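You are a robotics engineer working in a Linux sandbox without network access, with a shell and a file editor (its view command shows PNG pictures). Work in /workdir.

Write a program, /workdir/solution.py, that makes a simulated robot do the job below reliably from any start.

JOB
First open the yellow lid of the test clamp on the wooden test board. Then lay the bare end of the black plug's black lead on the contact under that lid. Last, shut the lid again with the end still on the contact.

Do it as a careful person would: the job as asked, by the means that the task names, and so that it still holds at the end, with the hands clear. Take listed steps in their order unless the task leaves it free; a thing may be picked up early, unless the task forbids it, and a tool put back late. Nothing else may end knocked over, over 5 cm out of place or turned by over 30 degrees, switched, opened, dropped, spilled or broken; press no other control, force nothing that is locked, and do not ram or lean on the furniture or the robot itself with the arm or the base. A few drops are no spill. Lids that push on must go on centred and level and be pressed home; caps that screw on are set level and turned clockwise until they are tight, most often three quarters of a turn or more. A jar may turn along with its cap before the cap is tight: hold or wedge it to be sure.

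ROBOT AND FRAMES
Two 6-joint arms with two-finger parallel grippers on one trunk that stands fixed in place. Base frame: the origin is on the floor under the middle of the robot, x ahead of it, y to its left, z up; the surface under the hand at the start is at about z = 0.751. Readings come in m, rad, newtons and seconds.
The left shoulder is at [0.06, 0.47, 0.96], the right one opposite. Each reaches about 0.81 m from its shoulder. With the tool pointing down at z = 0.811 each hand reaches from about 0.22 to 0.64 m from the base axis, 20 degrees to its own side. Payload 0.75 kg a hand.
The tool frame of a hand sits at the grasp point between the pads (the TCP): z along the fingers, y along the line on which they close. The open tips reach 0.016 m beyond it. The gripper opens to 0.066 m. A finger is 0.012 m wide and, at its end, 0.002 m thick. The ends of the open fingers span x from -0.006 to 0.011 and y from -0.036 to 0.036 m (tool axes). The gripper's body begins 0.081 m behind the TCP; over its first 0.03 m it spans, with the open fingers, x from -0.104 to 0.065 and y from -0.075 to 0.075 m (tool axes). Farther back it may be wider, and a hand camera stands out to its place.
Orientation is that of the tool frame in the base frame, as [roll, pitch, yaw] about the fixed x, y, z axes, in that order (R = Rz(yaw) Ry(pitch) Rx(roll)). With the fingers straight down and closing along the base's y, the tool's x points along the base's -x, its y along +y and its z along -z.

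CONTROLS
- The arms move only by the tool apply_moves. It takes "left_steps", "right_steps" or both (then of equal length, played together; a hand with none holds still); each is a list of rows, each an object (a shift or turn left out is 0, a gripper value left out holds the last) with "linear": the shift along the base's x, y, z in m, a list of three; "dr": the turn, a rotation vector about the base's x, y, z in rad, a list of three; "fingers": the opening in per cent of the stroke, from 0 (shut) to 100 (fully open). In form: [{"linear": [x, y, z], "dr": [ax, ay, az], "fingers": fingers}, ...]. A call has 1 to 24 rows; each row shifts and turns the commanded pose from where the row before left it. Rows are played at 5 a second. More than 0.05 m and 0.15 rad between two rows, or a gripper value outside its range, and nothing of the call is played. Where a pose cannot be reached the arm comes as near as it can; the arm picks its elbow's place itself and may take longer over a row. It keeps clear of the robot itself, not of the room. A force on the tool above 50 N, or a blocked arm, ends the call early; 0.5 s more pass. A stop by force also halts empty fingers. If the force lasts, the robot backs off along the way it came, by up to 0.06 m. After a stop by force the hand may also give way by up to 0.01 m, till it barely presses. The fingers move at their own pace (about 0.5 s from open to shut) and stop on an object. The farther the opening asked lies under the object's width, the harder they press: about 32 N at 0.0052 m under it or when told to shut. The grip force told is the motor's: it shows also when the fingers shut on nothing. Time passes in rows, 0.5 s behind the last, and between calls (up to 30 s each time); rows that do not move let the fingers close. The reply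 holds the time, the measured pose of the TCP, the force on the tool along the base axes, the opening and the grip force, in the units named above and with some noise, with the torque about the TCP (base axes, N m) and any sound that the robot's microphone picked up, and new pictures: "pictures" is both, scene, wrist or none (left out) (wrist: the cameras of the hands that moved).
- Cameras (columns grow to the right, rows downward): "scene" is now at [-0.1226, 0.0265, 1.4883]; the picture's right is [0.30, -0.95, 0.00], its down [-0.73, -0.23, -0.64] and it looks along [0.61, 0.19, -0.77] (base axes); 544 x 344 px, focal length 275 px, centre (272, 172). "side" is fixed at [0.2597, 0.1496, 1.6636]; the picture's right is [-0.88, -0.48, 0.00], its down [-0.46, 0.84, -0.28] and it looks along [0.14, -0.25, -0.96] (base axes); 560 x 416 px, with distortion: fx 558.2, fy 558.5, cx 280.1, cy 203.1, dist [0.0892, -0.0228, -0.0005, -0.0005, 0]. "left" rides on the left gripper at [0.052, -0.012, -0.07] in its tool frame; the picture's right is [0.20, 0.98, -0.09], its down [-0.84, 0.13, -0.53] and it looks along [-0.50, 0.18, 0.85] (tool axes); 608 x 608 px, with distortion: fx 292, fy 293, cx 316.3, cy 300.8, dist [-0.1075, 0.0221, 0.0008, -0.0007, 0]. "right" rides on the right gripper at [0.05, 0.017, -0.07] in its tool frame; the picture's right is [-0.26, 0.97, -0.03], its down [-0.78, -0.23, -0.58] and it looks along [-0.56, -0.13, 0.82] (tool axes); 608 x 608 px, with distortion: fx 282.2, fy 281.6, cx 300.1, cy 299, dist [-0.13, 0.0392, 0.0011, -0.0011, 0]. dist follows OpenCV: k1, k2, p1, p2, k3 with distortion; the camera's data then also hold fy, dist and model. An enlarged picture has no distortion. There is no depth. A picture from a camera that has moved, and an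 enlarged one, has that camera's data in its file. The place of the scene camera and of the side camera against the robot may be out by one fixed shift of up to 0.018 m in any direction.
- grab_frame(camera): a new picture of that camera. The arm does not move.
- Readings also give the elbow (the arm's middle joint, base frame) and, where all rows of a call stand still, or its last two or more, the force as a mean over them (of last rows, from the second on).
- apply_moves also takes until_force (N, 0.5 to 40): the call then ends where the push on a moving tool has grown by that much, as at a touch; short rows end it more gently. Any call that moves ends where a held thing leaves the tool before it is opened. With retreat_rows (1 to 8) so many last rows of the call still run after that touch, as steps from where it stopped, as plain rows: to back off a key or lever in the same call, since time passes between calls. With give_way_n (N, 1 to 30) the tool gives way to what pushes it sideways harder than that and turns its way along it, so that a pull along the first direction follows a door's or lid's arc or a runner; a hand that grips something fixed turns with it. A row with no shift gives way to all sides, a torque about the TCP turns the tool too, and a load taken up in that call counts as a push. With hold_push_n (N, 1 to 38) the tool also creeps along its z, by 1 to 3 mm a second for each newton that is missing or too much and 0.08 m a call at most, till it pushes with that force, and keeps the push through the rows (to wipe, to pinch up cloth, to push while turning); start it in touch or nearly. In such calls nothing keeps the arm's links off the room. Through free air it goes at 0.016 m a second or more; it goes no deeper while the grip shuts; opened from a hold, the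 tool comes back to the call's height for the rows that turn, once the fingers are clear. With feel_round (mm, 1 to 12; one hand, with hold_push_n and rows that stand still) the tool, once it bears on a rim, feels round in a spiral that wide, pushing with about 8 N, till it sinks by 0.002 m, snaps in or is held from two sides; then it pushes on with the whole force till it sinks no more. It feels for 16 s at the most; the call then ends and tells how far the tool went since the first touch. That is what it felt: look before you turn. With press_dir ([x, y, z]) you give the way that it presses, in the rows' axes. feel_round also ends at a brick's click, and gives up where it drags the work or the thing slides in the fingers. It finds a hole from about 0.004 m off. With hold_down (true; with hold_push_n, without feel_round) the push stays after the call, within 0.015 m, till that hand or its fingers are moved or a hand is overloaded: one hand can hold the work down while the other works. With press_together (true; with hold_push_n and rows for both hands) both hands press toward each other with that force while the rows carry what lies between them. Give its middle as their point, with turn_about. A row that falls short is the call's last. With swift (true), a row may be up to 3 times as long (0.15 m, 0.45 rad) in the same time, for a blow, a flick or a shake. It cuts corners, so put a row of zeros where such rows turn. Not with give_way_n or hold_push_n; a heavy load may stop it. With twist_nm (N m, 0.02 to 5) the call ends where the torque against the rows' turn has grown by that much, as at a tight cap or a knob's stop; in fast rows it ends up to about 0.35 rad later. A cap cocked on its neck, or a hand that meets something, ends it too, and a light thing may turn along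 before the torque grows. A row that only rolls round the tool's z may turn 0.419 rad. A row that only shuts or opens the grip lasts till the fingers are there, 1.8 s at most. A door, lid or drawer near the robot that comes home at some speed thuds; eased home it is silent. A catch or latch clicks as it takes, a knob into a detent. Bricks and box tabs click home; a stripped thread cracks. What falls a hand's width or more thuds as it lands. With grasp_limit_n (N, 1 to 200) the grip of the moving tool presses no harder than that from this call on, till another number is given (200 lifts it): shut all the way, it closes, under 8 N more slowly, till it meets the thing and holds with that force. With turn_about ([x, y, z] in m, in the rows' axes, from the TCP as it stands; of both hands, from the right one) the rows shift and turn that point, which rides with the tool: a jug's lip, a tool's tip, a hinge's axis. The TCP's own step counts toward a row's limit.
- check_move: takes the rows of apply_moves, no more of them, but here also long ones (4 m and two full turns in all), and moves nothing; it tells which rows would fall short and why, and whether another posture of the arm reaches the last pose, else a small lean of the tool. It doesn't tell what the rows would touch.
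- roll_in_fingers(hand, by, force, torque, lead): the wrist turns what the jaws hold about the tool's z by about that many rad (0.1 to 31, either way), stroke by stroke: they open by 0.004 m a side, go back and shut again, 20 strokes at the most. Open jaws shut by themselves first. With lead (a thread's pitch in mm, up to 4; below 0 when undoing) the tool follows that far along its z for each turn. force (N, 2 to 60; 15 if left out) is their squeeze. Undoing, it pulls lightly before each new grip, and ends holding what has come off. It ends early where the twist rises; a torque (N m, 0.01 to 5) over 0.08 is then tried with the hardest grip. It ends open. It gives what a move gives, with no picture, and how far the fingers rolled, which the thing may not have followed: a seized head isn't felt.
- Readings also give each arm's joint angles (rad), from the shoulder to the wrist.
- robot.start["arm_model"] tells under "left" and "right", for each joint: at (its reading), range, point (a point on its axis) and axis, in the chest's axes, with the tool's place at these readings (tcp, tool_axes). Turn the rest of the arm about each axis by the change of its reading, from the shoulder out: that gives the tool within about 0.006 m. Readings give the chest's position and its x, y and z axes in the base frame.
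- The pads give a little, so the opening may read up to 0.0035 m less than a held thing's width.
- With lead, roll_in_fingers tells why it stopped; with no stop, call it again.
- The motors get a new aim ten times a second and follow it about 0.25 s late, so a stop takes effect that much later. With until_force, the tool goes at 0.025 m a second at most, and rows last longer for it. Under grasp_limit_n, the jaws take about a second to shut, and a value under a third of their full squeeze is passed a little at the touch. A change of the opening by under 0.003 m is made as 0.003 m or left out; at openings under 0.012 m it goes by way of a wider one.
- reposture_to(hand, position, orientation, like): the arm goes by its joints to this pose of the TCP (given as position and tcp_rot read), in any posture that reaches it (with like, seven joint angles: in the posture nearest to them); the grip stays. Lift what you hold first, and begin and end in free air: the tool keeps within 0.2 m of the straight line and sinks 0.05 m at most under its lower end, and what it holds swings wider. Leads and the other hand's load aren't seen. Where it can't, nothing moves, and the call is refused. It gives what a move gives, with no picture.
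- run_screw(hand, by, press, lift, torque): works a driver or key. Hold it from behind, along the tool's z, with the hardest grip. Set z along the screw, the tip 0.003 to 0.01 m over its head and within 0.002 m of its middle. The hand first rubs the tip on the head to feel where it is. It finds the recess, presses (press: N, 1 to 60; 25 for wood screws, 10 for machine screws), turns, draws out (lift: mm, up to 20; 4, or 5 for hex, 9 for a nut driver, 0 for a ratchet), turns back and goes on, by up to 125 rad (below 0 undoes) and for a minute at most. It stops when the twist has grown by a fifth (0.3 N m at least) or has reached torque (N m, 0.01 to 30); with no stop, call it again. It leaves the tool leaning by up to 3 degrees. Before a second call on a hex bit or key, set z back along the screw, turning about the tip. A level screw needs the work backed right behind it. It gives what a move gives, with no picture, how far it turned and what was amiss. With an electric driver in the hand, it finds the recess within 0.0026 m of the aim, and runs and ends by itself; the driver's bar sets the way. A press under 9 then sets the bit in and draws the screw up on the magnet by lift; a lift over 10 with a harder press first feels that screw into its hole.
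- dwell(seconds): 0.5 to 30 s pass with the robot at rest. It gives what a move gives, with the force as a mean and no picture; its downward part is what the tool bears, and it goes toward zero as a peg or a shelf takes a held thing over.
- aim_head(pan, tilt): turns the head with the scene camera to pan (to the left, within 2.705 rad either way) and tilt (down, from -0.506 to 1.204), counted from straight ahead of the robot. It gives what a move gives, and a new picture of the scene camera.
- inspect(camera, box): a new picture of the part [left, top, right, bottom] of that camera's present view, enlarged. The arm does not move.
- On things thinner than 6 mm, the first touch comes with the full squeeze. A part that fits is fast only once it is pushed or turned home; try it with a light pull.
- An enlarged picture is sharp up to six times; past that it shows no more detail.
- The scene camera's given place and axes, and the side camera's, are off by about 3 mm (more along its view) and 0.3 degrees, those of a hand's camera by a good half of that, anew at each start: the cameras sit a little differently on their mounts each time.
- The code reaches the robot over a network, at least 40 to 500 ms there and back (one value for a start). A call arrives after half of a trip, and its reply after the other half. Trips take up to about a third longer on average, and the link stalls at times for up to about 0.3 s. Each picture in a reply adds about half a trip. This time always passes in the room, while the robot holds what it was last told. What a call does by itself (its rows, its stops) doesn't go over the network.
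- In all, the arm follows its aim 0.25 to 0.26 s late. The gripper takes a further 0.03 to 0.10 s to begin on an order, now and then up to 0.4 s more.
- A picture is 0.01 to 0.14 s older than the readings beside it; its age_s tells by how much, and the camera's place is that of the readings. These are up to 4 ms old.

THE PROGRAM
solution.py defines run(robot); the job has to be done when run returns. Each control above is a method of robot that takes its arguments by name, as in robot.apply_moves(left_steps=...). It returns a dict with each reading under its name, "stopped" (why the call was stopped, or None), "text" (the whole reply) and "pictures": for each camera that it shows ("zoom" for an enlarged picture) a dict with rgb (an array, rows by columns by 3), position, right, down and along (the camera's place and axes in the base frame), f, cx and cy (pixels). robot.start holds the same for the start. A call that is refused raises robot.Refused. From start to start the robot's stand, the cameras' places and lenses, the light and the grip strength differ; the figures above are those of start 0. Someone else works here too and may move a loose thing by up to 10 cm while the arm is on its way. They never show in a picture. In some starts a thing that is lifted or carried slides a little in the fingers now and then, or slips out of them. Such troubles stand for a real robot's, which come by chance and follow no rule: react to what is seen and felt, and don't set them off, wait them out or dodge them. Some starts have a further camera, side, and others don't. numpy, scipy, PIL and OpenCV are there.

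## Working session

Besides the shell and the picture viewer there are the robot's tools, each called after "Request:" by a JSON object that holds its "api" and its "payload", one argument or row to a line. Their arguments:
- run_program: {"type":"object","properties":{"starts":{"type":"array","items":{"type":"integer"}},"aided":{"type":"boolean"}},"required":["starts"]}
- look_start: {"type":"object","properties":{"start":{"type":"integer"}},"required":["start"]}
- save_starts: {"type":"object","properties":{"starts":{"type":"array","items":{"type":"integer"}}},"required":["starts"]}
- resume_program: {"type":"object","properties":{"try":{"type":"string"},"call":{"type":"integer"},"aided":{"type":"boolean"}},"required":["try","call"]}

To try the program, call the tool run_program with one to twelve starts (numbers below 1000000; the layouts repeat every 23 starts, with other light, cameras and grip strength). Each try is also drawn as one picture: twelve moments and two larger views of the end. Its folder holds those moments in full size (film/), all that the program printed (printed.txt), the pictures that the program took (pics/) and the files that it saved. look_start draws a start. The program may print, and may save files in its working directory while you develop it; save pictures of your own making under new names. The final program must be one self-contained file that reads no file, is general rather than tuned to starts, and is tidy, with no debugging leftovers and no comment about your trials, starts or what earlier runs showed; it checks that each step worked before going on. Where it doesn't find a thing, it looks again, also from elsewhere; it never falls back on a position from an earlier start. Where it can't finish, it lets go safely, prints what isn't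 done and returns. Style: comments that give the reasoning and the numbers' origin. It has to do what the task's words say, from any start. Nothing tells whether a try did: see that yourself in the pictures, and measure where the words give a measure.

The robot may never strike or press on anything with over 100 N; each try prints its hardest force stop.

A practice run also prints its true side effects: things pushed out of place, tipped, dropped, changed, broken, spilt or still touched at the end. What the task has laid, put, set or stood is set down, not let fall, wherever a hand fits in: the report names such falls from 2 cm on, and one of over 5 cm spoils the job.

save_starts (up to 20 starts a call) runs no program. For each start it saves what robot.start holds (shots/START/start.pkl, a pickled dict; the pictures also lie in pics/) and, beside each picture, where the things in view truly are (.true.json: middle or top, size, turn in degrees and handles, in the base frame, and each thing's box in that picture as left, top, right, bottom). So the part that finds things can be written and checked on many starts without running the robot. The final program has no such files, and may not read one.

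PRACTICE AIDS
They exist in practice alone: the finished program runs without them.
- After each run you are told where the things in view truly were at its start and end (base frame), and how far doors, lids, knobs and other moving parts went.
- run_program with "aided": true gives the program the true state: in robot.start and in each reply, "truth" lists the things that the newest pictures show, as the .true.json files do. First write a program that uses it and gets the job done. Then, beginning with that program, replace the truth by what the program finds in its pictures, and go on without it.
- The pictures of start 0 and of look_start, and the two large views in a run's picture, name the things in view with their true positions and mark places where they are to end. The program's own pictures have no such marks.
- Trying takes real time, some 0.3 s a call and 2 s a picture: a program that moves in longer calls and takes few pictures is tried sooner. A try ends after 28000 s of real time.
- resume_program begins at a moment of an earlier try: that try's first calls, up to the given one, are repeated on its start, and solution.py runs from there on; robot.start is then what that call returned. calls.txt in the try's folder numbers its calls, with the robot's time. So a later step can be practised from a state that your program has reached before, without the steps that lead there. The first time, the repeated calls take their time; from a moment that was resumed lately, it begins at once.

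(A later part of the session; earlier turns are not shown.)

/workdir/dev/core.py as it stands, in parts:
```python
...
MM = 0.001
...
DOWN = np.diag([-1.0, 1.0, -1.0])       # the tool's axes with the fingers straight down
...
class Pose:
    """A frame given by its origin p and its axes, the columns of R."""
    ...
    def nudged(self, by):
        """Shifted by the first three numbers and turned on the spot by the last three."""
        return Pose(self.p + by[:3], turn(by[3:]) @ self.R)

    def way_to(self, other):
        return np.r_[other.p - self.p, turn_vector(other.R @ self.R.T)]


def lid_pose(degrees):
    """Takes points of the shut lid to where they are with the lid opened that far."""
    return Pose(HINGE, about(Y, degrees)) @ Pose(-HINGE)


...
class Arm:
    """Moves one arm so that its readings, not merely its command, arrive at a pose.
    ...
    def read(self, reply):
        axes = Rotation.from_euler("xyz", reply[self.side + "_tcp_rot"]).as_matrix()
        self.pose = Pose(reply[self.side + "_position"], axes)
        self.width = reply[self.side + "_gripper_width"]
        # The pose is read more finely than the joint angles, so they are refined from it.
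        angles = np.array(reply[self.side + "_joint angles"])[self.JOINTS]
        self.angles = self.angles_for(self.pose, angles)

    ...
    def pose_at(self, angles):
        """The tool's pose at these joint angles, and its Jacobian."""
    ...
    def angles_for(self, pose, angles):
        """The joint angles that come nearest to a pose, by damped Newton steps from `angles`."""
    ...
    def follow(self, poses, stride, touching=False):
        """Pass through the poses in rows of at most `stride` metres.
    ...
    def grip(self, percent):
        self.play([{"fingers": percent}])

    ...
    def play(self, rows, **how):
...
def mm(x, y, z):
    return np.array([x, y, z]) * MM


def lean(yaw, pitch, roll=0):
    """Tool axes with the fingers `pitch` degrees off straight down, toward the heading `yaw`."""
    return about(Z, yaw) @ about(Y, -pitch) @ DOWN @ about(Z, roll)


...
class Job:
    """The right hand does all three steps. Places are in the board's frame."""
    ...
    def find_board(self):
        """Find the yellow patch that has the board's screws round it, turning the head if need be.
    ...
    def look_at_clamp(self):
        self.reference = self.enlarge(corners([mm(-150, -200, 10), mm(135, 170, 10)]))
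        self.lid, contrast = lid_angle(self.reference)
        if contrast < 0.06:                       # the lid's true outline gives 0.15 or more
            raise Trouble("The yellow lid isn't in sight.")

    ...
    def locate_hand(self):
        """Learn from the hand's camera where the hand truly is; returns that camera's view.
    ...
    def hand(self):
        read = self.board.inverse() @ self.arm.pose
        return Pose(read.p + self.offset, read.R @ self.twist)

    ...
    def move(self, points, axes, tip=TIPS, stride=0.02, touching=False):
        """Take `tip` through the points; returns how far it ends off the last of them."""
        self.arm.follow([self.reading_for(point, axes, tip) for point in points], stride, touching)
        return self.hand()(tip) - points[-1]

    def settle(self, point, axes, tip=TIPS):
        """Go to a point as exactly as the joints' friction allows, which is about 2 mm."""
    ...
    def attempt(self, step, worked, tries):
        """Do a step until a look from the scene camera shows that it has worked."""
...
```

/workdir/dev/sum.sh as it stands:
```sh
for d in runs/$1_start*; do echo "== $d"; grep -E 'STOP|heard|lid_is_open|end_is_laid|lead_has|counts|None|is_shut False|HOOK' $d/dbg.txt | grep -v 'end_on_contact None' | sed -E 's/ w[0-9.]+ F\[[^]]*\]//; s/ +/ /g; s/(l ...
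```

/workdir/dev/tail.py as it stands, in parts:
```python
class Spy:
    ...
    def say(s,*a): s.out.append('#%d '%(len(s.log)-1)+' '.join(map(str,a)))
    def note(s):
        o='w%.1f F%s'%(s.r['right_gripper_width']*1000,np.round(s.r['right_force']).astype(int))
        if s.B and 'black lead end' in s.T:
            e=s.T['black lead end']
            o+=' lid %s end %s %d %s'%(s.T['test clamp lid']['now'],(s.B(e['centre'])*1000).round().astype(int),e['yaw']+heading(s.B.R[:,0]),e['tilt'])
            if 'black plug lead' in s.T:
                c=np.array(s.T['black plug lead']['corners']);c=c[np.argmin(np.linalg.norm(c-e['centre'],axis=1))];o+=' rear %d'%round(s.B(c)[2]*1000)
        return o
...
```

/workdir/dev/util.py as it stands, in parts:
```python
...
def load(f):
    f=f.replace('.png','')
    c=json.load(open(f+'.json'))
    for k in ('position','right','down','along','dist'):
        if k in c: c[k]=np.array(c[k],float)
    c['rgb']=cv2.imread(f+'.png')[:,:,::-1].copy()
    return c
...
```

Request:
{"api": "run_program", "payload": {
  "starts": [92,94,96,98,99,100,101,102,104,105,106,107],
  "aided": true
}}

```text
start 92: the program ran to its end; ended at 150 s after 69 calls; force stops 0; side effects: none; picture: runs/014_start92/film.png
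truly, at the start (base frame, m): test clamp lid middle [0.462, -0.013, 0.797], turned to 12.8 degrees (shut 0.0, open 100.0); black lead end middle [0.583, -0.134, 0.752], turned 26.0 degrees; test clamp contact top [0.447, -0.014, 0.778], turned -84.0 degrees; blackened bulb middle [0.453, 0.097, 0.84], turned -84.0 degrees; black plug lead middle [0.511, -0.224, 0.754]; black plug middle [0.488, -0.353, 0.758], turned -174.0 degrees; breaker switch middle [0.429, 0.265, 0.82], turned to -28.0 degrees (shut -28.0, open 28.0)
truly, at the end (base frame, m): test clamp lid middle [0.459, -0.013, 0.787], turned to 0.0 degrees (shut 0.0, open 100.0); black lead end middle [0.436, -0.018, 0.779], turned 53.0 degrees; test clamp contact top [0.447, -0.014, 0.778], turned -84.0 degrees; black plug middle [0.453, -0.254, 0.758], turned -151.0 degrees; breaker switch middle [0.429, 0.265, 0.82], turned to -28.0 degrees (shut -28.0, open 28.0); white plug middle [0.376, 0.41, 0.758], turned -174.0 degrees; black plug lead middle [0.416, -0.129, 0.764]; white lead end middle [0.436, 0.373, 0.752], turned -92.0 degrees; white plug lead middle [0.41, 0.487, 0.753]; blackened bulb middle [0.453, 0.097, 0.84], turned -84.0 degrees
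truly, parts that move: test clamp lid turns from 0 (shut) to 100 (open) degrees: 12.8 at the start, 0 to 94.1 on the way, 0 at the end; breaker switch turns from -28 (shut) to 28 (open) degrees: -28 at the start, -28 to -28 on the way, -28 at the end
Done: the lid is shut, with the bare end on the contact under it.

start 94: the program ran to its end; ended at 136 s after 67 calls; force stops 0; side effects: none; picture: runs/014_start94/film.png
truly, at the start (base frame, m): test clamp lid middle [0.423, -0.024, 0.791], turned to 18.6 degrees (shut 0.0, open 100.0); black lead end middle [0.532, -0.155, 0.743], turned 22.0 degrees; test clamp contact top [0.405, -0.024, 0.768], turned -89.0 degrees; blackened bulb middle [0.42, 0.086, 0.83], turned -89.0 degrees; breaker switch middle [0.409, 0.256, 0.811], turned to -28.0 degrees (shut -28.0, open 28.0); black plug lead middle [0.454, -0.239, 0.744]; black plug middle [0.42, -0.365, 0.748], turned -179.0 degrees; white lead end middle [0.425, 0.362, 0.743], turned -97.0 degrees; white plug middle [0.368, 0.404, 0.748], turned -179.0 degrees; white plug lead middle [0.408, 0.478, 0.744]
truly, at the end (base frame, m): test clamp lid middle [0.418, -0.024, 0.778], turned to 0.1 degrees (shut 0.0, open 100.0); black lead end middle [0.399, -0.028, 0.77], turned 48.0 degrees; test clamp contact top [0.405, -0.024, 0.768], turned -89.0 degrees; black plug middle [0.392, -0.266, 0.748], turned -157.0 degrees; breaker switch middle [0.409, 0.256, 0.811], turned to -28.0 degrees (shut -28.0, open 28.0); black plug lead middle [0.369, -0.137, 0.755]; white plug middle [0.368, 0.404, 0.748], turned -179.0 degrees; white lead end middle [0.425, 0.362, 0.743], turned -97.0 degrees; white plug lead middle [0.408, 0.478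, 0.744]; blackened bulb middle [0.42, 0.086, 0.83], turned -89.0 degrees
truly, parts that move: test clamp lid turns from 0 (shut) to 100 (open) degrees: 18.6 at the start, 0.1 to 96.1 on the way, 0.1 at the end; breaker switch turns from -28 (shut) to 28 (open) degrees: -28 at the start, -28 to -28 on the way, -28 at the end
Done: the lid is shut, with the bare end on the contact under it.

start 96: the program ran to its end; ended at 148 s after 73 calls; force stops 0; side effects: none; picture: runs/014_start96/film.png
truly, at the start (base frame, m): test clamp lid middle [0.414, -0.018, 0.794], turned to -0.0 degrees (shut 0.0, open 100.0); black lead end middle [0.523, -0.153, 0.759], turned 19.0 degrees; test clamp contact top [0.401, -0.017, 0.784], turned -91.0 degrees; blackened bulb middle [0.42, 0.092, 0.846], turned -91.0 degrees; breaker switch middle [0.416, 0.262, 0.827], turned to -28.0 degrees (shut -28.0, open 28.0); black plug lead middle [0.441, -0.233, 0.76]; black plug middle [0.402, -0.358, 0.764], turned 179.0 degrees; white lead end middle [0.436, 0.368, 0.759], turned -99.0 degrees; white plug middle [0.38, 0.412, 0.764], turned 179.0 degrees; white plug lead middle [0.423, 0.485, 0.76]
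truly, at the end (base frame, m): test clamp lid middle [0.414, -0.018, 0.794], turned to 0.1 degrees (shut 0.0, open 100.0); black lead end middle [0.395, -0.017, 0.786], turned 49.0 degrees; test clamp contact top [0.401, -0.017, 0.784], turned -91.0 degrees; black plug middle [0.381, -0.257, 0.764], turned -162.0 degrees; breaker switch middle [0.416, 0.262, 0.827], turned to -28.0 degrees (shut -28.0, open 28.0); white plug middle [0.38, 0.412, 0.764], turned 179.0 degrees; black plug lead middle [0.364, -0.127, 0.771]; white lead end middle [0.436, 0.368, 0.759], turned -99.0 degrees; blackened bulb middle [0.42, 0.092, 0.846], turned -91.0 degrees; white plug lead middle [0.423, 0.485, 0.76]
truly, parts that move: test clamp lid turns from 0 (shut) to 100 (open) degrees: -0 at the start, -0 to 95 on the way, 0.1 at the end; breaker switch turns from -28 (shut) to 28 (open) degrees: -28 at the start, -28 to -28 on the way, -28 at the end
Done: the lid is shut, with the bare end on the contact under it.

start 98: the program ran to its end; ended at 145 s after 68 calls; force stops 0; side effects: none; picture: runs/014_start98/film.png
truly, at the start (base frame, m): test clamp lid middle [0.421, -0.034, 0.803], turned to 18.6 degrees (shut 0.0, open 100.0); black lead end middle [0.515, -0.177, 0.755], turned 15.0 degrees; test clamp contact top [0.404, -0.033, 0.78], turned -95.0 degrees; blackened bulb middle [0.431, 0.075, 0.842], turned -95.0 degrees; black plug lead middle [0.428, -0.251, 0.756]; black plug middle [0.38, -0.373, 0.76], turned 175.0 degrees; breaker switch middle [0.44, 0.245, 0.822], turned to -28.0 degrees (shut -28.0, open 28.0); white lead end middle [0.468, 0.349, 0.755], turned -103.0 degrees; white plug middle [0.416, 0.397, 0.76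], turned 175.0 degrees
truly, at the end (base frame, m): test clamp lid middle [0.417, -0.034, 0.79], turned to 0.1 degrees (shut 0.0, open 100.0); black lead end middle [0.399, -0.039, 0.781], turned 37.0 degrees; test clamp contact top [0.404, -0.033, 0.78], turned -95.0 degrees; black plug middle [0.36, -0.27, 0.76], turned -160.0 degrees; breaker switch middle [0.44, 0.245, 0.822], turned to -28.0 degrees (shut -28.0, open 28.0); black plug lead middle [0.351, -0.14, 0.766]; white plug middle [0.416, 0.397, 0.76], turned 175.0 degrees; white lead end middle [0.468, 0.349, 0.755], turned -103.0 degrees; blackened bulb middle [0.431, 0.075, 0.842], turned -95.0 degrees; white plug lead middle [0.464, 0.466, 0.755]
truly, parts that move: test clamp lid turns from 0 (shut) to 100 (open) degrees: 18.6 at the start, 0.1 to 94.9 on the way, 0.1 at the end; breaker switch turns from -28 (shut) to 28 (open) degrees: -28 at the start, -28 to -28 on the way, -28 at the end
Done: the lid is shut, with the bare end on the contact under it.

start 99: the program ran to its end; ended at 154 s after 67 calls; force stops 0; side effects: none; picture: runs/014_start99/film.png
truly, at the start (base frame, m): test clamp lid middle [0.5, -0.06, 0.79], turned to 16.0 degrees (shut 0.0, open 100.0); black lead end middle [0.604, -0.196, 0.744], turned 19.0 degrees; test clamp contact top [0.484, -0.06, 0.769], turned -92.0 degrees; blackened bulb middle [0.504, 0.05, 0.831], turned -92.0 degrees; breaker switch middle [0.501, 0.22, 0.811], turned to -28.0 degrees (shut -28.0, open 28.0); white lead end middle [0.523, 0.325, 0.744], turned -100.0 degrees; white plug middle [0.468, 0.37, 0.749], turned 178.0 degrees; black plug lead middle [0.521, -0.276, 0.745]; black plug middle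 [0.481, -0.401, 0.749], turned 178.0 degrees
truly, at the end (base frame, m): test clamp lid middle [0.496, -0.06, 0.779], turned to 0.1 degrees (shut 0.0, open 100.0); black lead end middle [0.476, -0.061, 0.771], turned 46.0 degrees; test clamp contact top [0.484, -0.06, 0.769], turned -92.0 degrees; black plug middle [0.459, -0.299, 0.749], turned -161.0 degrees; black plug lead middle [0.442, -0.169, 0.756]; breaker switch middle [0.501, 0.22, 0.811], turned to -28.0 degrees (shut -28.0, open 28.0); white plug middle [0.468, 0.37, 0.749], turned 178.0 degrees
truly, parts that move: test clamp lid turns from 0 (shut) to 100 (open) degrees: 16 at the start, 0.1 to 97.8 on the way, 0.1 at the end; breaker switch turns from -28 (shut) to 28 (open) degrees: -28 at the start, -28 to -28 on the way, -28 at the end
Done: the lid is shut, with the bare end on the contact under it.

start 100: the program ran to its end; ended at 157 s after 70 calls; force stops 0; side effects: none; picture: runs/014_start100/film.png
truly, at the start (base frame, m): test clamp lid middle [0.449, -0.011, 0.783], turned to -0.0 degrees (shut 0.0, open 100.0); black lead end middle [0.56, -0.144, 0.748], turned 20.0 degrees; test clamp contact top [0.436, -0.011, 0.773], turned -90.0 degrees; blackened bulb middle [0.454, 0.099, 0.835], turned -90.0 degrees; breaker switch middle [0.448, 0.269, 0.815], turned to -28.0 degrees (shut -28.0, open 28.0); black plug lead middle [0.479, -0.226, 0.749]; black plug middle [0.442, -0.352, 0.753], turned 180.0 degrees; white lead end middle [0.466, 0.375, 0.748], turned -98.0 degrees; white plug middle [0.41, 0.418, 0.753], turned 180.0 degrees
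truly, at the end (base frame, m): test clamp lid middle [0.449, -0.011, 0.783], turned to 0.0 degrees (shut 0.0, open 100.0); black lead end middle [0.433, -0.012, 0.775], turned 49.0 degrees; test clamp contact top [0.436, -0.011, 0.773], turned -90.0 degrees; black plug middle [0.42, -0.253, 0.753], turned -163.0 degrees; breaker switch middle [0.448, 0.269, 0.815], turned to -28.0 degrees (shut -28.0, open 28.0); black plug lead middle [0.403, -0.122, 0.76]; white plug middle [0.41, 0.418, 0.753], turned 180.0 degrees; white lead end middle [0.466, 0.375, 0.748], turned -98.0 degrees; blackened bulb middle [0.454, 0.099, 0.835], turned -90.0 degrees; white plug lead middle [0.452, 0.492, 0.749]
truly, parts that move: test clamp lid turns from 0 (shut) to 100 (open) degrees: -0 at the start, -0 to 98 on the way, 0 at the end; breaker switch turns from -28 (shut) to 28 (open) degrees: -28 at the start, -28 to -28 on the way, -28 at the end
Done: the lid is shut, with the bare end on the contact under it.

start 101: the program ran to its end; ended at 180 s after 85 calls; force stops 0; side effects: none; picture: runs/014_start101/film.png
truly, at the start (base frame, m): test clamp lid middle [0.475, -0.089, 0.786], turned to -0.0 degrees (shut 0.0, open 100.0); black lead end middle [0.578, -0.229, 0.751], turned 17.0 degrees; test clamp contact top [0.462, -0.088, 0.776], turned -93.0 degrees; blackened bulb middle [0.486, 0.02, 0.838], turned -93.0 degrees; breaker switch middle [0.489, 0.191, 0.818], turned to -28.0 degrees (shut -28.0, open 28.0); black plug lead middle [0.493, -0.306, 0.752]; black plug middle [0.449, -0.429, 0.756], turned 177.0 degrees; white lead end middle [0.514, 0.295, 0.751], turned -101.0 degrees; white plug middle [0.46, 0.342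, 0.756], turned 177.0 degrees
truly, at the end (base frame, m): test clamp lid middle [0.475, -0.089, 0.786], turned to 0.1 degrees (shut 0.0, open 100.0); black lead end middle [0.458, -0.086, 0.778], turned 48.0 degrees; test clamp contact top [0.462, -0.088, 0.776], turned -93.0 degrees; black plug middle [0.434, -0.326, 0.756], turned -167.0 degrees; black plug lead middle [0.424, -0.195, 0.763]; breaker switch middle [0.489, 0.191, 0.818], turned to -28.0 degrees (shut -28.0, open 28.0); white plug middle [0.46, 0.342, 0.756], turned 177.0 degrees; white plug lead middle [0.506, 0.412, 0.752]
truly, parts that move: test clamp lid turns from 0 (shut) to 100 (open) degrees: -0 at the start, -0 to 96.9 on the way, 0.1 at the end; breaker switch turns from -28 (shut) to 28 (open) degrees: -28 at the start, -28 to -28 on the way, -28 at the end
The right arm stopped in row 17 (right hand): the arm was blocked; the commanded pose is now the measured one
Done: the lid is shut, with the bare end on the contact under it.

start 102: the program ran to its end; ended at 147 s after 70 calls; force stops 0; side effects: none; picture: runs/014_start102/film.png
truly, at the start (base frame, m): test clamp lid middle [0.469, -0.042, 0.784], turned to -0.0 degrees (shut 0.0, open 100.0); black lead end middle [0.569, -0.184, 0.749], turned 15.0 degrees; test clamp contact top [0.457, -0.041, 0.774], turned -95.0 degrees; blackened bulb middle [0.483, 0.068, 0.836], turned -95.0 degrees; breaker switch middle [0.491, 0.238, 0.816], turned to -28.0 degrees (shut -28.0, open 28.0); black plug lead middle [0.481, -0.259, 0.75]; black plug middle [0.434, -0.381, 0.754], turned 175.0 degrees; white lead end middle [0.518, 0.342, 0.749], turned -103.0 degrees; white plug middle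 [0.466, 0.389, 0.754], turned 175.0 degrees; white plug lead middle [0.513, 0.459, 0.75]
truly, at the end (base frame, m): test clamp lid middle [0.469, -0.042, 0.784], turned to 0.0 degrees (shut 0.0, open 100.0); black lead end middle [0.455, -0.039, 0.776], turned 44.0 degrees; test clamp contact top [0.457, -0.041, 0.774], turned -95.0 degrees; black plug middle [0.42, -0.277, 0.754], turned -167.0 degrees; black plug lead middle [0.414, -0.145, 0.76]; breaker switch middle [0.491, 0.238, 0.816], turned to -28.0 degrees (shut -28.0, open 28.0); white plug middle [0.466, 0.389, 0.754], turned 175.0 degrees
truly, parts that move: test clamp lid turns from 0 (shut) to 100 (open) degrees: -0 at the start, -0 to 95 on the way, 0 at the end; breaker switch turns from -28 (shut) to 28 (open) degrees: -28 at the start, -28 to -28 on the way, -28 at the end
Done: the lid is shut, with the bare end on the contact under it.

start 104: the program ran to its end; ended at 158 s after 68 calls; force stops 0; side effects: none; picture: runs/014_start104/film.png
truly, at the start (base frame, m): test clamp lid middle [0.442, -0.043, 0.795], turned to 17.5 degrees (shut 0.0, open 100.0); black lead end middle [0.539, -0.184, 0.748], turned 16.0 degrees; test clamp contact top [0.425, -0.042, 0.773], turned -94.0 degrees; blackened bulb middle [0.45, 0.066, 0.835], turned -94.0 degrees; breaker switch middle [0.455, 0.237, 0.815], turned to -28.0 degrees (shut -28.0, open 28.0); black plug lead middle [0.453, -0.26, 0.749]; black plug middle [0.408, -0.383, 0.753], turned 176.0 degrees
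truly, at the end (base frame, m): test clamp lid middle [0.438, -0.043, 0.783], turned to 0.6 degrees (shut 0.0, open 100.0); black lead end middle [0.42, -0.042, 0.775], turned 45.0 degrees; test clamp contact top [0.425, -0.042, 0.773], turned -94.0 degrees; black plug middle [0.389, -0.281, 0.753], turned -167.0 degrees; black plug lead middle [0.383, -0.149, 0.76]; breaker switch middle [0.455, 0.237, 0.815], turned to -28.0 degrees (shut -28.0, open 28.0); white plug middle [0.428, 0.388, 0.753], turned 176.0 degrees; white lead end middle [0.481, 0.341, 0.748], turned -102.0 degrees
truly, parts that move: test clamp lid turns from 0 (shut) to 100 (open) degrees: 17.5 at the start, 0.1 to 93.8 on the way, 0.6 at the end; breaker switch turns from -28 (shut) to 28 (open) degrees: -28 at the start, -28 to -28 on the way, -28 at the end; lighter key slides from 0 (shut) to 4 (open) mm: -0 at the start, -0 to -0 on the way, -0 at the end
Done: the lid is shut, with the bare end on the contact under it.

start 105: the program ran to its end; ended at 172 s after 68 calls; force stops 0; side effects: none; picture: runs/014_start105/film.png
truly, at the start (base frame, m): test clamp lid middle [0.432, -0.041, 0.797], turned to 13.5 degrees (shut 0.0, open 100.0); black lead end middle [0.544, -0.17, 0.752], turned 22.0 degrees; test clamp contact top [0.417, -0.041, 0.778], turned -88.0 degrees; blackened bulb middle [0.431, 0.069, 0.839], turned -88.0 degrees; breaker switch middle [0.419, 0.239, 0.82], turned to -28.0 degrees (shut -28.0, open 28.0); black plug lead middle [0.466, -0.255, 0.753]; black plug middle [0.434, -0.382, 0.757], turned -178.0 degrees; white lead end middle [0.434, 0.346, 0.752], turned -96.0 degrees; white plug middle [0.377, 0.387, 0.757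], turned -178.0 degrees
truly, at the end (base frame, m): test clamp lid middle [0.43, -0.041, 0.788], turned to 0.3 degrees (shut 0.0, open 100.0); black lead end middle [0.412, -0.042, 0.779], turned 51.0 degrees; test clamp contact top [0.417, -0.041, 0.778], turned -88.0 degrees; black plug middle [0.406, -0.283, 0.757], turned -160.0 degrees; breaker switch middle [0.419, 0.239, 0.82], turned to -28.0 degrees (shut -28.0, open 28.0); black plug lead middle [0.384, -0.153, 0.764]; white plug middle [0.377, 0.387, 0.757], turned -178.0 degrees; white lead end middle [0.434, 0.346, 0.752], turned -96.0 degrees; white plug lead middle [0.415, 0.462, 0.753]; blackened bulb middle [0.431, 0.069, 0.839], turned -88.0 degrees
truly, parts that move: test clamp lid turns from 0 (shut) to 100 (open) degrees: 13.5 at the start, 0.1 to 96.7 on the way, 0.3 at the end; breaker switch turns from -28 (shut) to 28 (open) degrees: -28 at the start, -28 to -28 on the way, -28 at the end
Done: the lid is shut, with the bare end on the contact under it.

start 106: the program ran to its end; ended at 152 s after 68 calls; force stops 0; side effects: none; picture: runs/014_start106/film.png
truly, at the start (base frame, m): test clamp lid middle [0.46, -0.058, 0.804], turned to 13.3 degrees (shut 0.0, open 100.0); black lead end middle [0.559, -0.199, 0.76], turned 16.0 degrees; test clamp contact top [0.445, -0.057, 0.785], turned -94.0 degrees; blackened bulb middle [0.469, 0.051, 0.847], turned -94.0 degrees; breaker switch middle [0.474, 0.221, 0.827], turned to -28.0 degrees (shut -28.0, open 28.0); white plug middle [0.447, 0.373, 0.765], turned 176.0 degrees; black plug lead middle [0.473, -0.275, 0.761]; white plug lead middle [0.493, 0.443, 0.76]; black plug middle [0.428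, -0.398, 0.765], turned 176.0 degrees
truly, at the end (base frame, m): test clamp lid middle [0.458, -0.058, 0.795], turned to 0.1 degrees (shut 0.0, open 100.0); black lead end middle [0.433, -0.057, 0.786], turned 45.0 degrees; test clamp contact top [0.445, -0.057, 0.785], turned -94.0 degrees; black plug middle [0.409, -0.296, 0.765], turned -166.0 degrees; black plug lead middle [0.398, -0.165, 0.771]; breaker switch middle [0.474, 0.221, 0.827], turned to -28.0 degrees (shut -28.0, open 28.0); white plug middle [0.447, 0.373, 0.765], turned 176.0 degrees; white plug lead middle [0.493, 0.443, 0.76]
truly, parts that move: test clamp lid turns from 0 (shut) to 100 (open) degrees: 13.3 at the start, 0.1 to 94.2 on the way, 0.1 at the end; breaker switch turns from -28 (shut) to 28 (open) degrees: -28 at the start, -28 to -28 on the way, -28 at the end
Done: the lid is shut, with the bare end on the contact under it.

start 107: the program ran to its end; ended at 157 s after 72 calls; force stops 0; side effects: none; picture: runs/014_start107/film.png
truly, at the start (base frame, m): test clamp lid middle [0.408, -0.07, 0.788], turned to -0.0 degrees (shut 0.0, open 100.0); black lead end middle [0.504, -0.214, 0.753], turned 14.0 degrees; test clamp contact top [0.395, -0.068, 0.778], turned -96.0 degrees; blackened bulb middle [0.424, 0.039, 0.84], turned -96.0 degrees; black plug lead middle [0.416, -0.287, 0.754]; black plug middle [0.366, -0.408, 0.758], turned 174.0 degrees; breaker switch middle [0.435, 0.209, 0.821], turned to -28.0 degrees (shut -28.0, open 28.0); white lead end middle [0.464, 0.313, 0.753], turned -104.0 degrees; white plug middle [0.412, 0.361, 0.758], turned 174.0 degrees
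truly, at the end (base frame, m): test clamp lid middle [0.408, -0.07, 0.788], turned to 0.1 degrees (shut 0.0, open 100.0); black lead end middle [0.39, -0.071, 0.78], turned 41.0 degrees; test clamp contact top [0.395, -0.068, 0.778], turned -96.0 degrees; black plug middle [0.351, -0.305, 0.758], turned -163.0 degrees; breaker switch middle [0.435, 0.209, 0.821], turned to -28.0 degrees (shut -28.0, open 28.0); white plug middle [0.412, 0.361, 0.758], turned 174.0 degrees; black plug lead middle [0.344, -0.174, 0.765]; white lead end middle [0.464, 0.313, 0.753], turned -104.0 degrees; white plug lead middle [0.461, 0.43, 0.754]
truly, parts that move: test clamp lid turns from 0 (shut) to 100 (open) degrees: -0 at the start, -0 to 95.1 on the way, 0.1 at the end; breaker switch turns from -28 (shut) to 28 (open) degrees: -28 at the start, -28 to -28 on the way, -28 at the end
Done: the lid is shut, with the bare end on the contact under it.
```

```bash
cd /workdir && sh dev/sum.sh 014
```

```text
== runs/014_start100
#21 lid_is_open True lid 94.0 lid 95.6;#49 end_is_laid True lid 94.0 lid 95.6 end [-58 -1 30] 49 3 rear 30;#62 heard click;#70 lead_has_stayed True lid 0.0 lid 0.0 end [-58 -1 29] 49 0 rear 29;#70 counts [409, 379, 143, 112, 359, 311] Fmax 41;#62 press 26 w64.0 F[-13 -20  34]
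== runs/014_start101
#14 STOP stopped in row 17 (right hand): the arm was blocked; the commanded pose is now the measured one;#19 lid_is_open False lid 36.0 lid 36.4;#33 lid_is_open True lid 96.0 lid 96.9;#61 end_is_laid True lid 96.0 lid 96.9 end [-59 3 31] 51 4 rear 30;#77 heard click;#85 lead_has_stayed True lid 1.0 lid 0.1 end [-59 3 29] 51 0 rear 29;#85 counts [325, 341, 260, 208, 122, 114, 240, 287] Fmax 39;#77 press 26 w64.2 F[-12 -15  35]
== runs/014_start102
#20 lid_is_open True lid 91.0 lid 92.0;#47 end_is_laid True lid 91.0 lid 92.0 end [-57 1 30] 48 3 rear 29;#62 heard click;#70 lead_has_stayed True lid 1.0 lid 0.0 end [-57 1 29] 49 0 rear 28;#70 counts [316, 291, 133, 122, 318, 259] Fmax 35;#62 press 26 w64.2 F[-10 -15  31]
== runs/014_start104
#20 lid_is_open True lid 91.5 lid 92.7;#47 end_is_laid True lid 91.5 lid 92.7 end [-60 0 31] 49 4 rear 30;#60 heard click;#68 lead_has_stayed True lid 2.0 lid 0.6 end [-60 0 29] 49 0 rear 29;#68 counts [392, 384, 160, 135, 393, 297] Fmax 20;#60 press 8 w65.5 F[-6 -6 12]
== runs/014_start105
#21 lid_is_open True lid 92.0 lid 93.0;#48 end_is_laid True lid 92.0 lid 93.0 end [-60 -1 32] 48 6 rear 31;#60 heard click;#68 lead_has_stayed True lid 1.0 lid 0.3 end [-60 -1 29] 49 1 rear 29;#68 counts [457, 415, 168, 130, 408, 348] Fmax 22;#60 press 8 w65.1 F[ -7 -11  13]
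== runs/014_start106
#20 lid_is_open True lid 92.0 lid 93.6;#48 end_is_laid True lid 92.0 lid 93.6 end [-67 -2 30] 48 6 rear 29;#60 heard click;#68 lead_has_stayed True lid 1.0 lid 0.1 end [-67 -1 28] 49 0 rear 29;#68 counts [384, 384, 179, 139, 408, 312] Fmax 21;#60 press 8 w65.8 F[-4 -6 12]
== runs/014_start107
#20 lid_is_open True lid 90.0 lid 91.2;#50 end_is_laid True lid 90.0 lid 91.2 end [-60 -3 30] 46 2 rear 30;#64 heard click;#72 lead_has_stayed True lid 1.0 lid 0.1 end [-60 -3 29] 47 0 rear 29;#72 counts [313, 350, 124, 95, 196, 285] Fmax 33;#64 press 20 w64.7 F[-11 -14  28]
== runs/014_start92
#21 lid_is_open True lid 88.0 lid 89.6;#51 end_is_laid True lid 88.0 lid 89.6 end [-66 -2 30] 47 5 rear 29;#61 heard click;#69 lead_has_stayed True lid 1.5 lid 0.0 end [-66 -2 28] 47 0 rear 28;#69 counts [405, 411, 156, 103, 322, 305] Fmax 21;#61 press 8 w65.4 F[-2 -7 14]
== runs/014_start94
#20 lid_is_open True lid 93.0 lid 94.4;#48 end_is_laid True lid 93.0 lid 94.4 end [-61 -4 30] 47 2 rear 30;#59 heard click;#67 lead_has_stayed True lid 1.0 lid 0.1 end [-61 -4 29] 47 0 rear 29;#67 counts [316, 324, 157, 123, 369, 294] Fmax 21;#59 press 8 w65.5 F[-3 -5 13]
== runs/014_start96
#21 lid_is_open True lid 91.5 lid 92.3;#50 end_is_laid True lid 91.5 lid 92.3 end [-61 -1 31] 49 4 rear 30;#65 heard click;#73 lead_has_stayed True lid 0.5 lid 0.1 end [-61 0 29] 50 0 rear 29;#73 counts [371, 386, 137, 109, 389, 316] Fmax 43;#65 press 26 w64.4 F[-14 -20  36]
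== runs/014_start98
#20 lid_is_open True lid 91.5 lid 93.3;#49 end_is_laid True lid 91.5 lid 93.3 end [-60 -6 30] 42 4 rear 29;#60 heard click;#68 lead_has_stayed True lid 1.5 lid 0.1 end [-60 -6 28] 42 0 rear 28;#68 counts [361, 369, 151, 129, 397, 316] Fmax 20;#60 press 8 w65.5 F[-4 -5 12]
== runs/014_start99
#20 lid_is_open True lid 95.5 lid 96.1;#47 end_is_laid True lid 95.5 lid 96.1 end [-63 -2 30] 48 3 rear 30;#59 heard click;#67 lead_has_stayed True lid 1.0 lid 0.1 end [-63 -2 29] 48 0 rear 29;#67 counts [357, 324, 141, 118, 317, 268] Fmax 23;#59 press 14 w65.3 F[ -7 -10  18]
```

```bash
cd /workdir && sed -n 1,18p runs/014_start101/dbg.txt | sed -E 's/ end \[.*rear [0-9]+//' | cut -c1-150; ls runs/014_start101/film | head -20
```

```text
#6 lid_angle 1.0 0.20
#7 move [-140.  -20.  130.] off [-5.2 -1.  -6.5] w65.9 F[-4 -7  4] lid -0.0
#8 move [-130.    0.   90.] off [-2.4 -1.9 -2.3] w65.9 F[ -6 -11   4] lid -0.0
#9 locate_camera 325
#9 locate_hand [-3.3 10.7  6.7] [-0.2 -2.4  2. ]
#10 move [-117.    0.   37.] off [0.  0.  1.2] w65.9 F[-6 -8  6] lid -0.0
#11 locate_camera 341
#11 locate_hand [-3.9 10.3  5.3] [-0.7 -2.3  2. ]
#12 move [-107.    0.   29.] off [ 0.7  0.3 -1.2] w65.9 F[-6 -8  6] lid -0.0
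#13 move [-87.   0.  29.] off [-2.6 -1.1 -1. ] w65.9 F[ -8 -10   6] lid -0.0
#14 STOP stopped in row 17 (right hand): the arm was blocked; the commanded pose is now the measured one
#15 move [-94.  -3.  99.] off [-4.6 -1.8 -5. ] w65.9 F[ 8 12 -8] lid 36.4
#16 move [-114.  -43.  169.] off [ 0.9 -0.3  1.3] w65.9 F[ 8 13 -5] lid 36.4
#17 move [ -60. -300.  330.] off [ 1.  -0.4 -1.8] w65.9 F[-14  -1 -10] lid 36.4
#18 grip w65.9 F[-14  -2  -9] lid 36.4
#19 lid_angle 36.0 0.21
#19 lid_is_open False lid 36.0 w65.9 F[-14  -2  -9] lid 36.4
#20 move [-140.  -20.  130.] off [ 0.2  3.8 -1.2] w65.9 F[ -6 -11   2] lid 36.4
00_0s.png
01_13s.png
02_25s.png
03_45s.png
04_55s.png
05_73s.png
06_85s.png
07_106s.png
08_120s.png
09_143s.png
10_160s.png
11_180s.png
```

View /workdir/runs/014_start101/film.png

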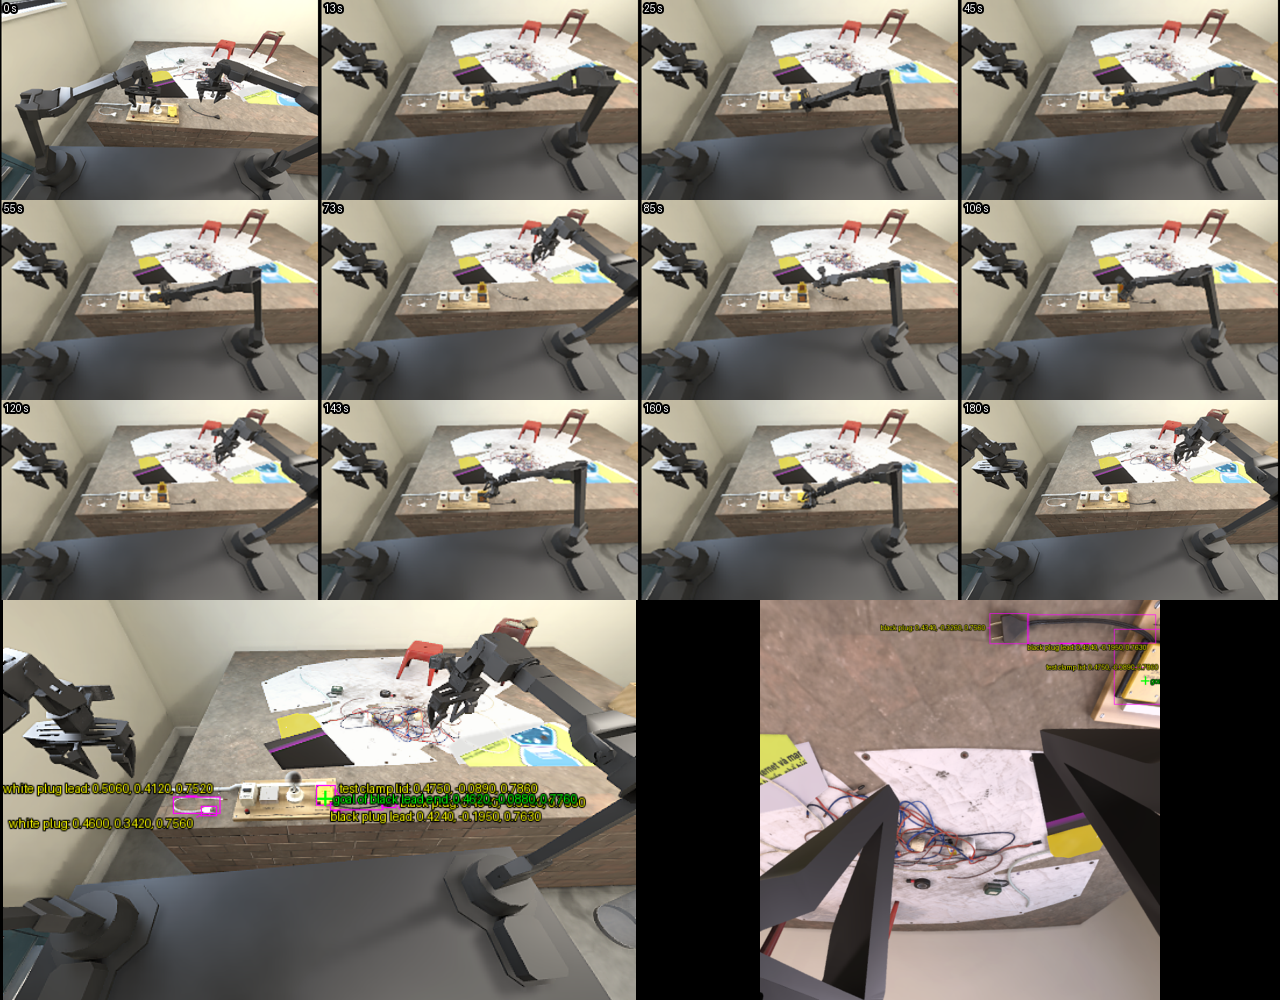

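```bash
cd /workdir && cat > dev/hook.py <<'EOF'


def hook(spy):
    def hook_in(self):
        axes, tip = lean(20, 50, -90), mm(2, 33, 16)
        self.move([mm(-140, -20, 130)], axes, tip)
        self.move([mm(-130, 0, 90)], axes, tip)
        self.locate_hand()
        under = lid_pose(self.lid)(mm(-87, 0, 27))
        self.settle(under + mm(-30, 0, 8), axes, tip)
        self.locate_hand()
        self.settle(under + mm(-20, 0, 0), axes, tip)
        self.move([under], axes, tip, stride=0.005, touching=True)
        return axes,tip
    def steps(self):
        axes,tip=hook_in(self)
        for a in range(0,50,4):
            self.move([lid_pose(a)(mm(-87,0,37))],axes,tip,stride=0.008,touching=True)
            spy.say('HOOK cmd-meas',((self.arm.command.p-self.arm.pose.p)/MM).round())
    def push(self):
        axes,tip=hook_in(self)
        self.move([lid_pose(6)(mm(-87,0,37))],axes,tip,stride=0.008,touching=True)
        for n in (8,14,20,26,31,36):
            self.arm.play([self.arm.STILL] * 6, hold_push_n=n, press_dir=[0, 0, 1], give_way_n=5)
            spy.say('HOOK push',n,(self.hand()(tip)/MM).round(1),spy.note())
            if self.hand()(tip)[2]>0.05: break
    def work(self):
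        Arm(self.robot, "left").follow([Pose([0.28, 0.36, 1.12], DOWN)], 0.04)
        self.arm.follow([Pose([0.3, -0.36, 1.12], DOWN)], 0.04)
        self.find_board();self.look_at_clamp()
        self.attempt(lambda: steps(self), self.lid_is_open, 1)
        self.attempt(self.shut_lid, self.lid_is_shut, 1)
        self.attempt(lambda: push(self), self.lid_is_open, 1)
    Job.work=work
EOF
cat dev/core.py dev/hook.py dev/tail.py > solution.py
```

```text
(no output)
```

Request:
{"api": "run_program", "payload": {
  "starts": [101],
  "aided": true
}}

```text
start 101: the program ran to its end; ended at 127 s after 61 calls; force stops 1, the hardest at 50 N; side effects: none; picture: runs/015_start101/film.png
truly, at the start (base frame, m): test clamp lid middle [0.475, -0.089, 0.786], turned to -0.0 degrees (shut 0.0, open 100.0); black lead end middle [0.578, -0.229, 0.751], turned 17.0 degrees; test clamp contact top [0.462, -0.088, 0.776], turned -93.0 degrees; blackened bulb middle [0.486, 0.02, 0.838], turned -93.0 degrees; breaker switch middle [0.489, 0.191, 0.818], turned to -28.0 degrees (shut -28.0, open 28.0); black plug lead middle [0.493, -0.306, 0.752]; black plug middle [0.449, -0.429, 0.756], turned 177.0 degrees; white lead end middle [0.514, 0.295, 0.751], turned -101.0 degrees; white plug middle [0.46, 0.342, 0.756], turned 177.0 degrees
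truly, at the end (base frame, m): test clamp lid middle [0.475, -0.089, 0.786], turned to 0.0 degrees (shut 0.0, open 100.0); black lead end middle [0.578, -0.229, 0.751], turned 17.0 degrees; test clamp contact top [0.462, -0.088, 0.776], turned -93.0 degrees; black plug middle [0.449, -0.429, 0.756], turned 177.0 degrees; black plug lead middle [0.493, -0.306, 0.752]; breaker switch middle [0.489, 0.191, 0.818], turned to -28.0 degrees (shut -28.0, open 28.0); white plug middle [0.46, 0.342, 0.756], turned 177.0 degrees; white plug lead middle [0.506, 0.412, 0.752]
truly, parts that move: test clamp lid turns from 0 (shut) to 100 (open) degrees: -0 at the start, -0 to 0.3 on the way, 0 at the end; breaker switch turns from -28 (shut) to 28 (open) degrees: -28 at the start, -28 to -28 on the way, -28 at the end
The right arm stopped in row 3 (right hand): the arm was blocked (hand on something outside); the commanded pose is now the measured one
The right arm stopped in row 10 (right hand): the force on the tool passed its limit at 50 N (the readings are from after the stop); the commanded pose is now the measured one
The right arm stopped in row 6 (right hand): the arm was blocked (hand on something outside); the commanded pose is now the measured one
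Done: the lid is shut, with the bare end on the contact under it.
```

```bash
cd /workdir && cat runs/015_start101/dbg.txt | sed -E 's/ end \[.*rear [0-9]+//' | cut -c1-150 | grep -v locate | awk 'NR>5' | grep -E -B1 'HOOK|STOP|heard|lid_is' | grep -v '^--'
```

```text
#14 move [-87.   0.  37.] off [-2.9 -2.2 -6.1] w65.9 F[  6   8 -14] lid 0.0
#14 HOOK cmd-meas [ 6.  5. 24.]
#15 move [-86.   0.  43.] off [ -4.3  -2.6 -12.1] w65.9 F[  0   1 -19] lid 0.1
#15 HOOK cmd-meas [ 9.  8. 34.]
#16 move [-85.   0.  49.] off [ -5.7  -2.8 -18.2] w65.9 F[  6  10 -26] lid 0.1
#16 HOOK cmd-meas [10.  8. 41.]
#17 move [-84.   0.  55.] off [ -7.8  -3.5 -24.2] w65.9 F[  6  12 -28] lid 0.1
#17 HOOK cmd-meas [12.  8. 47.]
#18 move [-82.   0.  61.] off [ -9.9  -3.5 -30.1] w65.9 F[  8  15 -33] lid 0.1
#18 HOOK cmd-meas [14.  7. 53.]
#19 move [-79.   0.  66.] off [-12.8  -3.4 -36. ] w65.9 F[  6  15 -35] lid 0.1
#19 HOOK cmd-meas [16.  7. 59.]
#20 move [-77.   0.  72.] off [-15.7  -3.4 -41.6] w65.9 F[  5  15 -37] lid 0.3
#20 HOOK cmd-meas [18.  6. 65.]
#21 move [-74.   0.  77.] off [-19.1  -3.5 -46.9] w65.9 F[  5  18 -40] lid 0.3
#21 HOOK cmd-meas [21.  5. 70.]
#22 STOP stopped in row 3 (right hand): the arm was blocked (hand on something outside); the commanded pose is now the measured one
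#27 lid_angle 1.0 0.20
#27 lid_is_open False lid 1.0 w65.9 F[-14  -2 -10] lid -0.0
#39 press 26 w63.7 F[-11 -13  36] lid -0.0
#40 STOP stopped in row 10 (right hand): the force on the tool passed its limit at 50 N (the readings are from after the stop); the commanded pose is 
#45 lid_angle 1.0 0.20
#45 lid_is_shut True lid 1.0 w65.9 F[-14  -2  -9] lid -0.0
#53 move [-86.   0.  46.] off [ -4.5  -0.4 -14.8] w65.9 F[  5  10 -23] lid 0.1
#54 HOOK push 8 [-91.   -1.3  31.1] w65.9 F[ 10  12 -27] lid 0.1
#55 HOOK push 14 [-95.8  -3.8  33.8] w65.9 F[  8  14 -34] lid 0.1
#56 STOP stopped in row 6 (right hand): the arm was blocked (hand on something outside); the commanded pose is now the measured one
#61 lid_angle 1.0 0.20
#61 lid_is_open False lid 1.0 w65.9 F[-15  -2 -10] lid 0.0
```

```bash
cd /workdir && cat > dev/fitk3.py <<'EOF'
import sys,pickle;sys.path.insert(0,'dev')
from core import *
np.set_printoptions(suppress=True,linewidth=170)
class R: pass
d=sys.argv[1];lo,hi=map(int,sys.argv[2:4])
L=pickle.load(open(d+'/log.pkl','rb'));r=R();r.start=L[0][2];a=Arm(r,'right');c=a.pose
for i,(n,k,rep) in enumerate(L):
    if n!='apply_moves' or 'right_steps' not in k: continue
    for row in k['right_steps']: c=c.nudged(np.r_[row.get('linear',[0,0,0]),row.get('dr',[0,0,0])])
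    a.read(rep)
    J=a.pose_at(a.angles)[1]
    F=rep.get('right_mean force',rep['right_force'])
    if lo<=i<=hi: print(i,((a.angles_for(c,a.angles)-a.angles)*1000).round(),(J.T@np.r_[F,rep['right_wrist_torque']]).round(1),np.round(F),(a.pose.way_to(c)*1000).round(),a.angles.round(3) if i in(lo,hi) else '')
    if i==hi: print(J[:3].round(2))
    if rep['stopped']: c=a.pose
EOF
python dev/fitk3.py runs/015_start101 12 22
```

```text
12 [  6.  16. -16. -20.  23.  26.] [-1.  -1.6  2.3  0.7  1.4  0.1] [-7. -9.  6.] [  3.   3.   0.   5. -22.  -9.] [ 1.001  0.601  1.855 -1.628  0.56   0.542]
13 [  5.  19. -20. -21.  23.  27.] [-0.9 -1.3  2.6  0.6  1.3  0. ] [ -8. -10.   6.] [  4.   3.  -0.   5. -23. -12.] 
14 [  4. -34.  -6. -27.  24.  31.] [ 1.3  5.7  0.9  0.2 -1.8  0. ] [  5.   8. -13.] [  6.   5.  24.  37. -47. -12.] 
15 [  3. -48. -12. -46.  24.  42.] [ 0.3  9.2  5.   1.  -1.1  0. ] [ -0.   1. -18.] [  9.   8.  34.  53. -66.  -7.] 
16 [  2. -60. -10. -45.  26.  38.] [ 1.1 10.9  3.6  0.7 -2.   0.1] [  5.   8. -24.] [ 10.   8.  41.  57. -74.  -8.] 
17 [  1. -70. -12. -46.  31.  40.] [ 2.1 12.6  3.5  0.8 -2.8  0.2] [  6.  12. -28.] [ 12.   8.  47.  64. -83. -13.] 
18 [ -2. -82. -12. -44.  31.  35.] [ 2.6 14.3  3.7  0.9 -3.3  0.2] [  8.  15. -32.] [ 14.   7.  53.  70. -89. -15.] 
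19 [ -6. -92. -12. -50.  32.  34.] [ 3.2 16.   4.8  1.2 -3.6  0.2] [  7.  15. -35.] [ 16.   7.  59.  74. -99. -16.] 
20 [ -10. -101.  -14.  -51.   32.   28.] [ 3.7 17.1  5.5  1.4 -3.8  0.2] [  6.  16. -37.] [  18.    6.   65.   77. -107.  -16.] 
21 [ -15. -108.  -19.  -48.   32.   22.] [ 5.  18.4  5.7  1.6 -4.5  0.2] [  5.  19. -40.] [  21.    5.   70.   83. -113.  -19.] 
22 [ -18. -115.  -22.  -65.   32.   35.] [ 6.7 18.6  6.9  1.7 -4.7 -0.1] [  1.  18. -39.] [  25.    6.   76.   91. -126.  -20.] [ 0.952  0.608  1.769 -1.338  0.518  0.196]
[[-0.38 -0.08 -0.21 -0.06  0.08  0.  ]
 [ 0.39 -0.12 -0.29 -0.04 -0.18  0.  ]
 [ 0.   -0.53 -0.31 -0.07  0.04  0.  ]]
```

```bash
cd /workdir && python - <<'EOF'
s=open('dev/hook.py').read()
a=s.index("    def steps(self):");b=s.index("    def work(self):")
s=s[:a]+'''    def steps(self,dx):
        axes,tip=hook_in(self)
        for h in (10,18,26,34,42,48):
            self.move([mm(-87+dx*h,0,31+h)],axes,tip,stride=0.008,touching=True)
            if self.hand()(tip)[2]>0.04: break
            self.arm.grip(70)
            now=self.hand()(np.r_[tip[0],self.arm.width/2,tip[2]])
            spy.say('HOOK',dx,h,(now/MM).round(1),((self.arm.command.p-self.arm.pose.p)/MM).round(),spy.r['right_gripper_force'])
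            if now[2]>0.04: break
            self.arm.grip(100)
'''+s[b:]
s=s.replace("lambda: steps(self)","lambda: steps(self,0)").replace("lambda: push(self)","lambda: steps(self,0.25)")
open('dev/hook.py','w').write(s)
EOF
cat dev/core.py dev/hook.py dev/tail.py > solution.py
```

```text
(no output)
```

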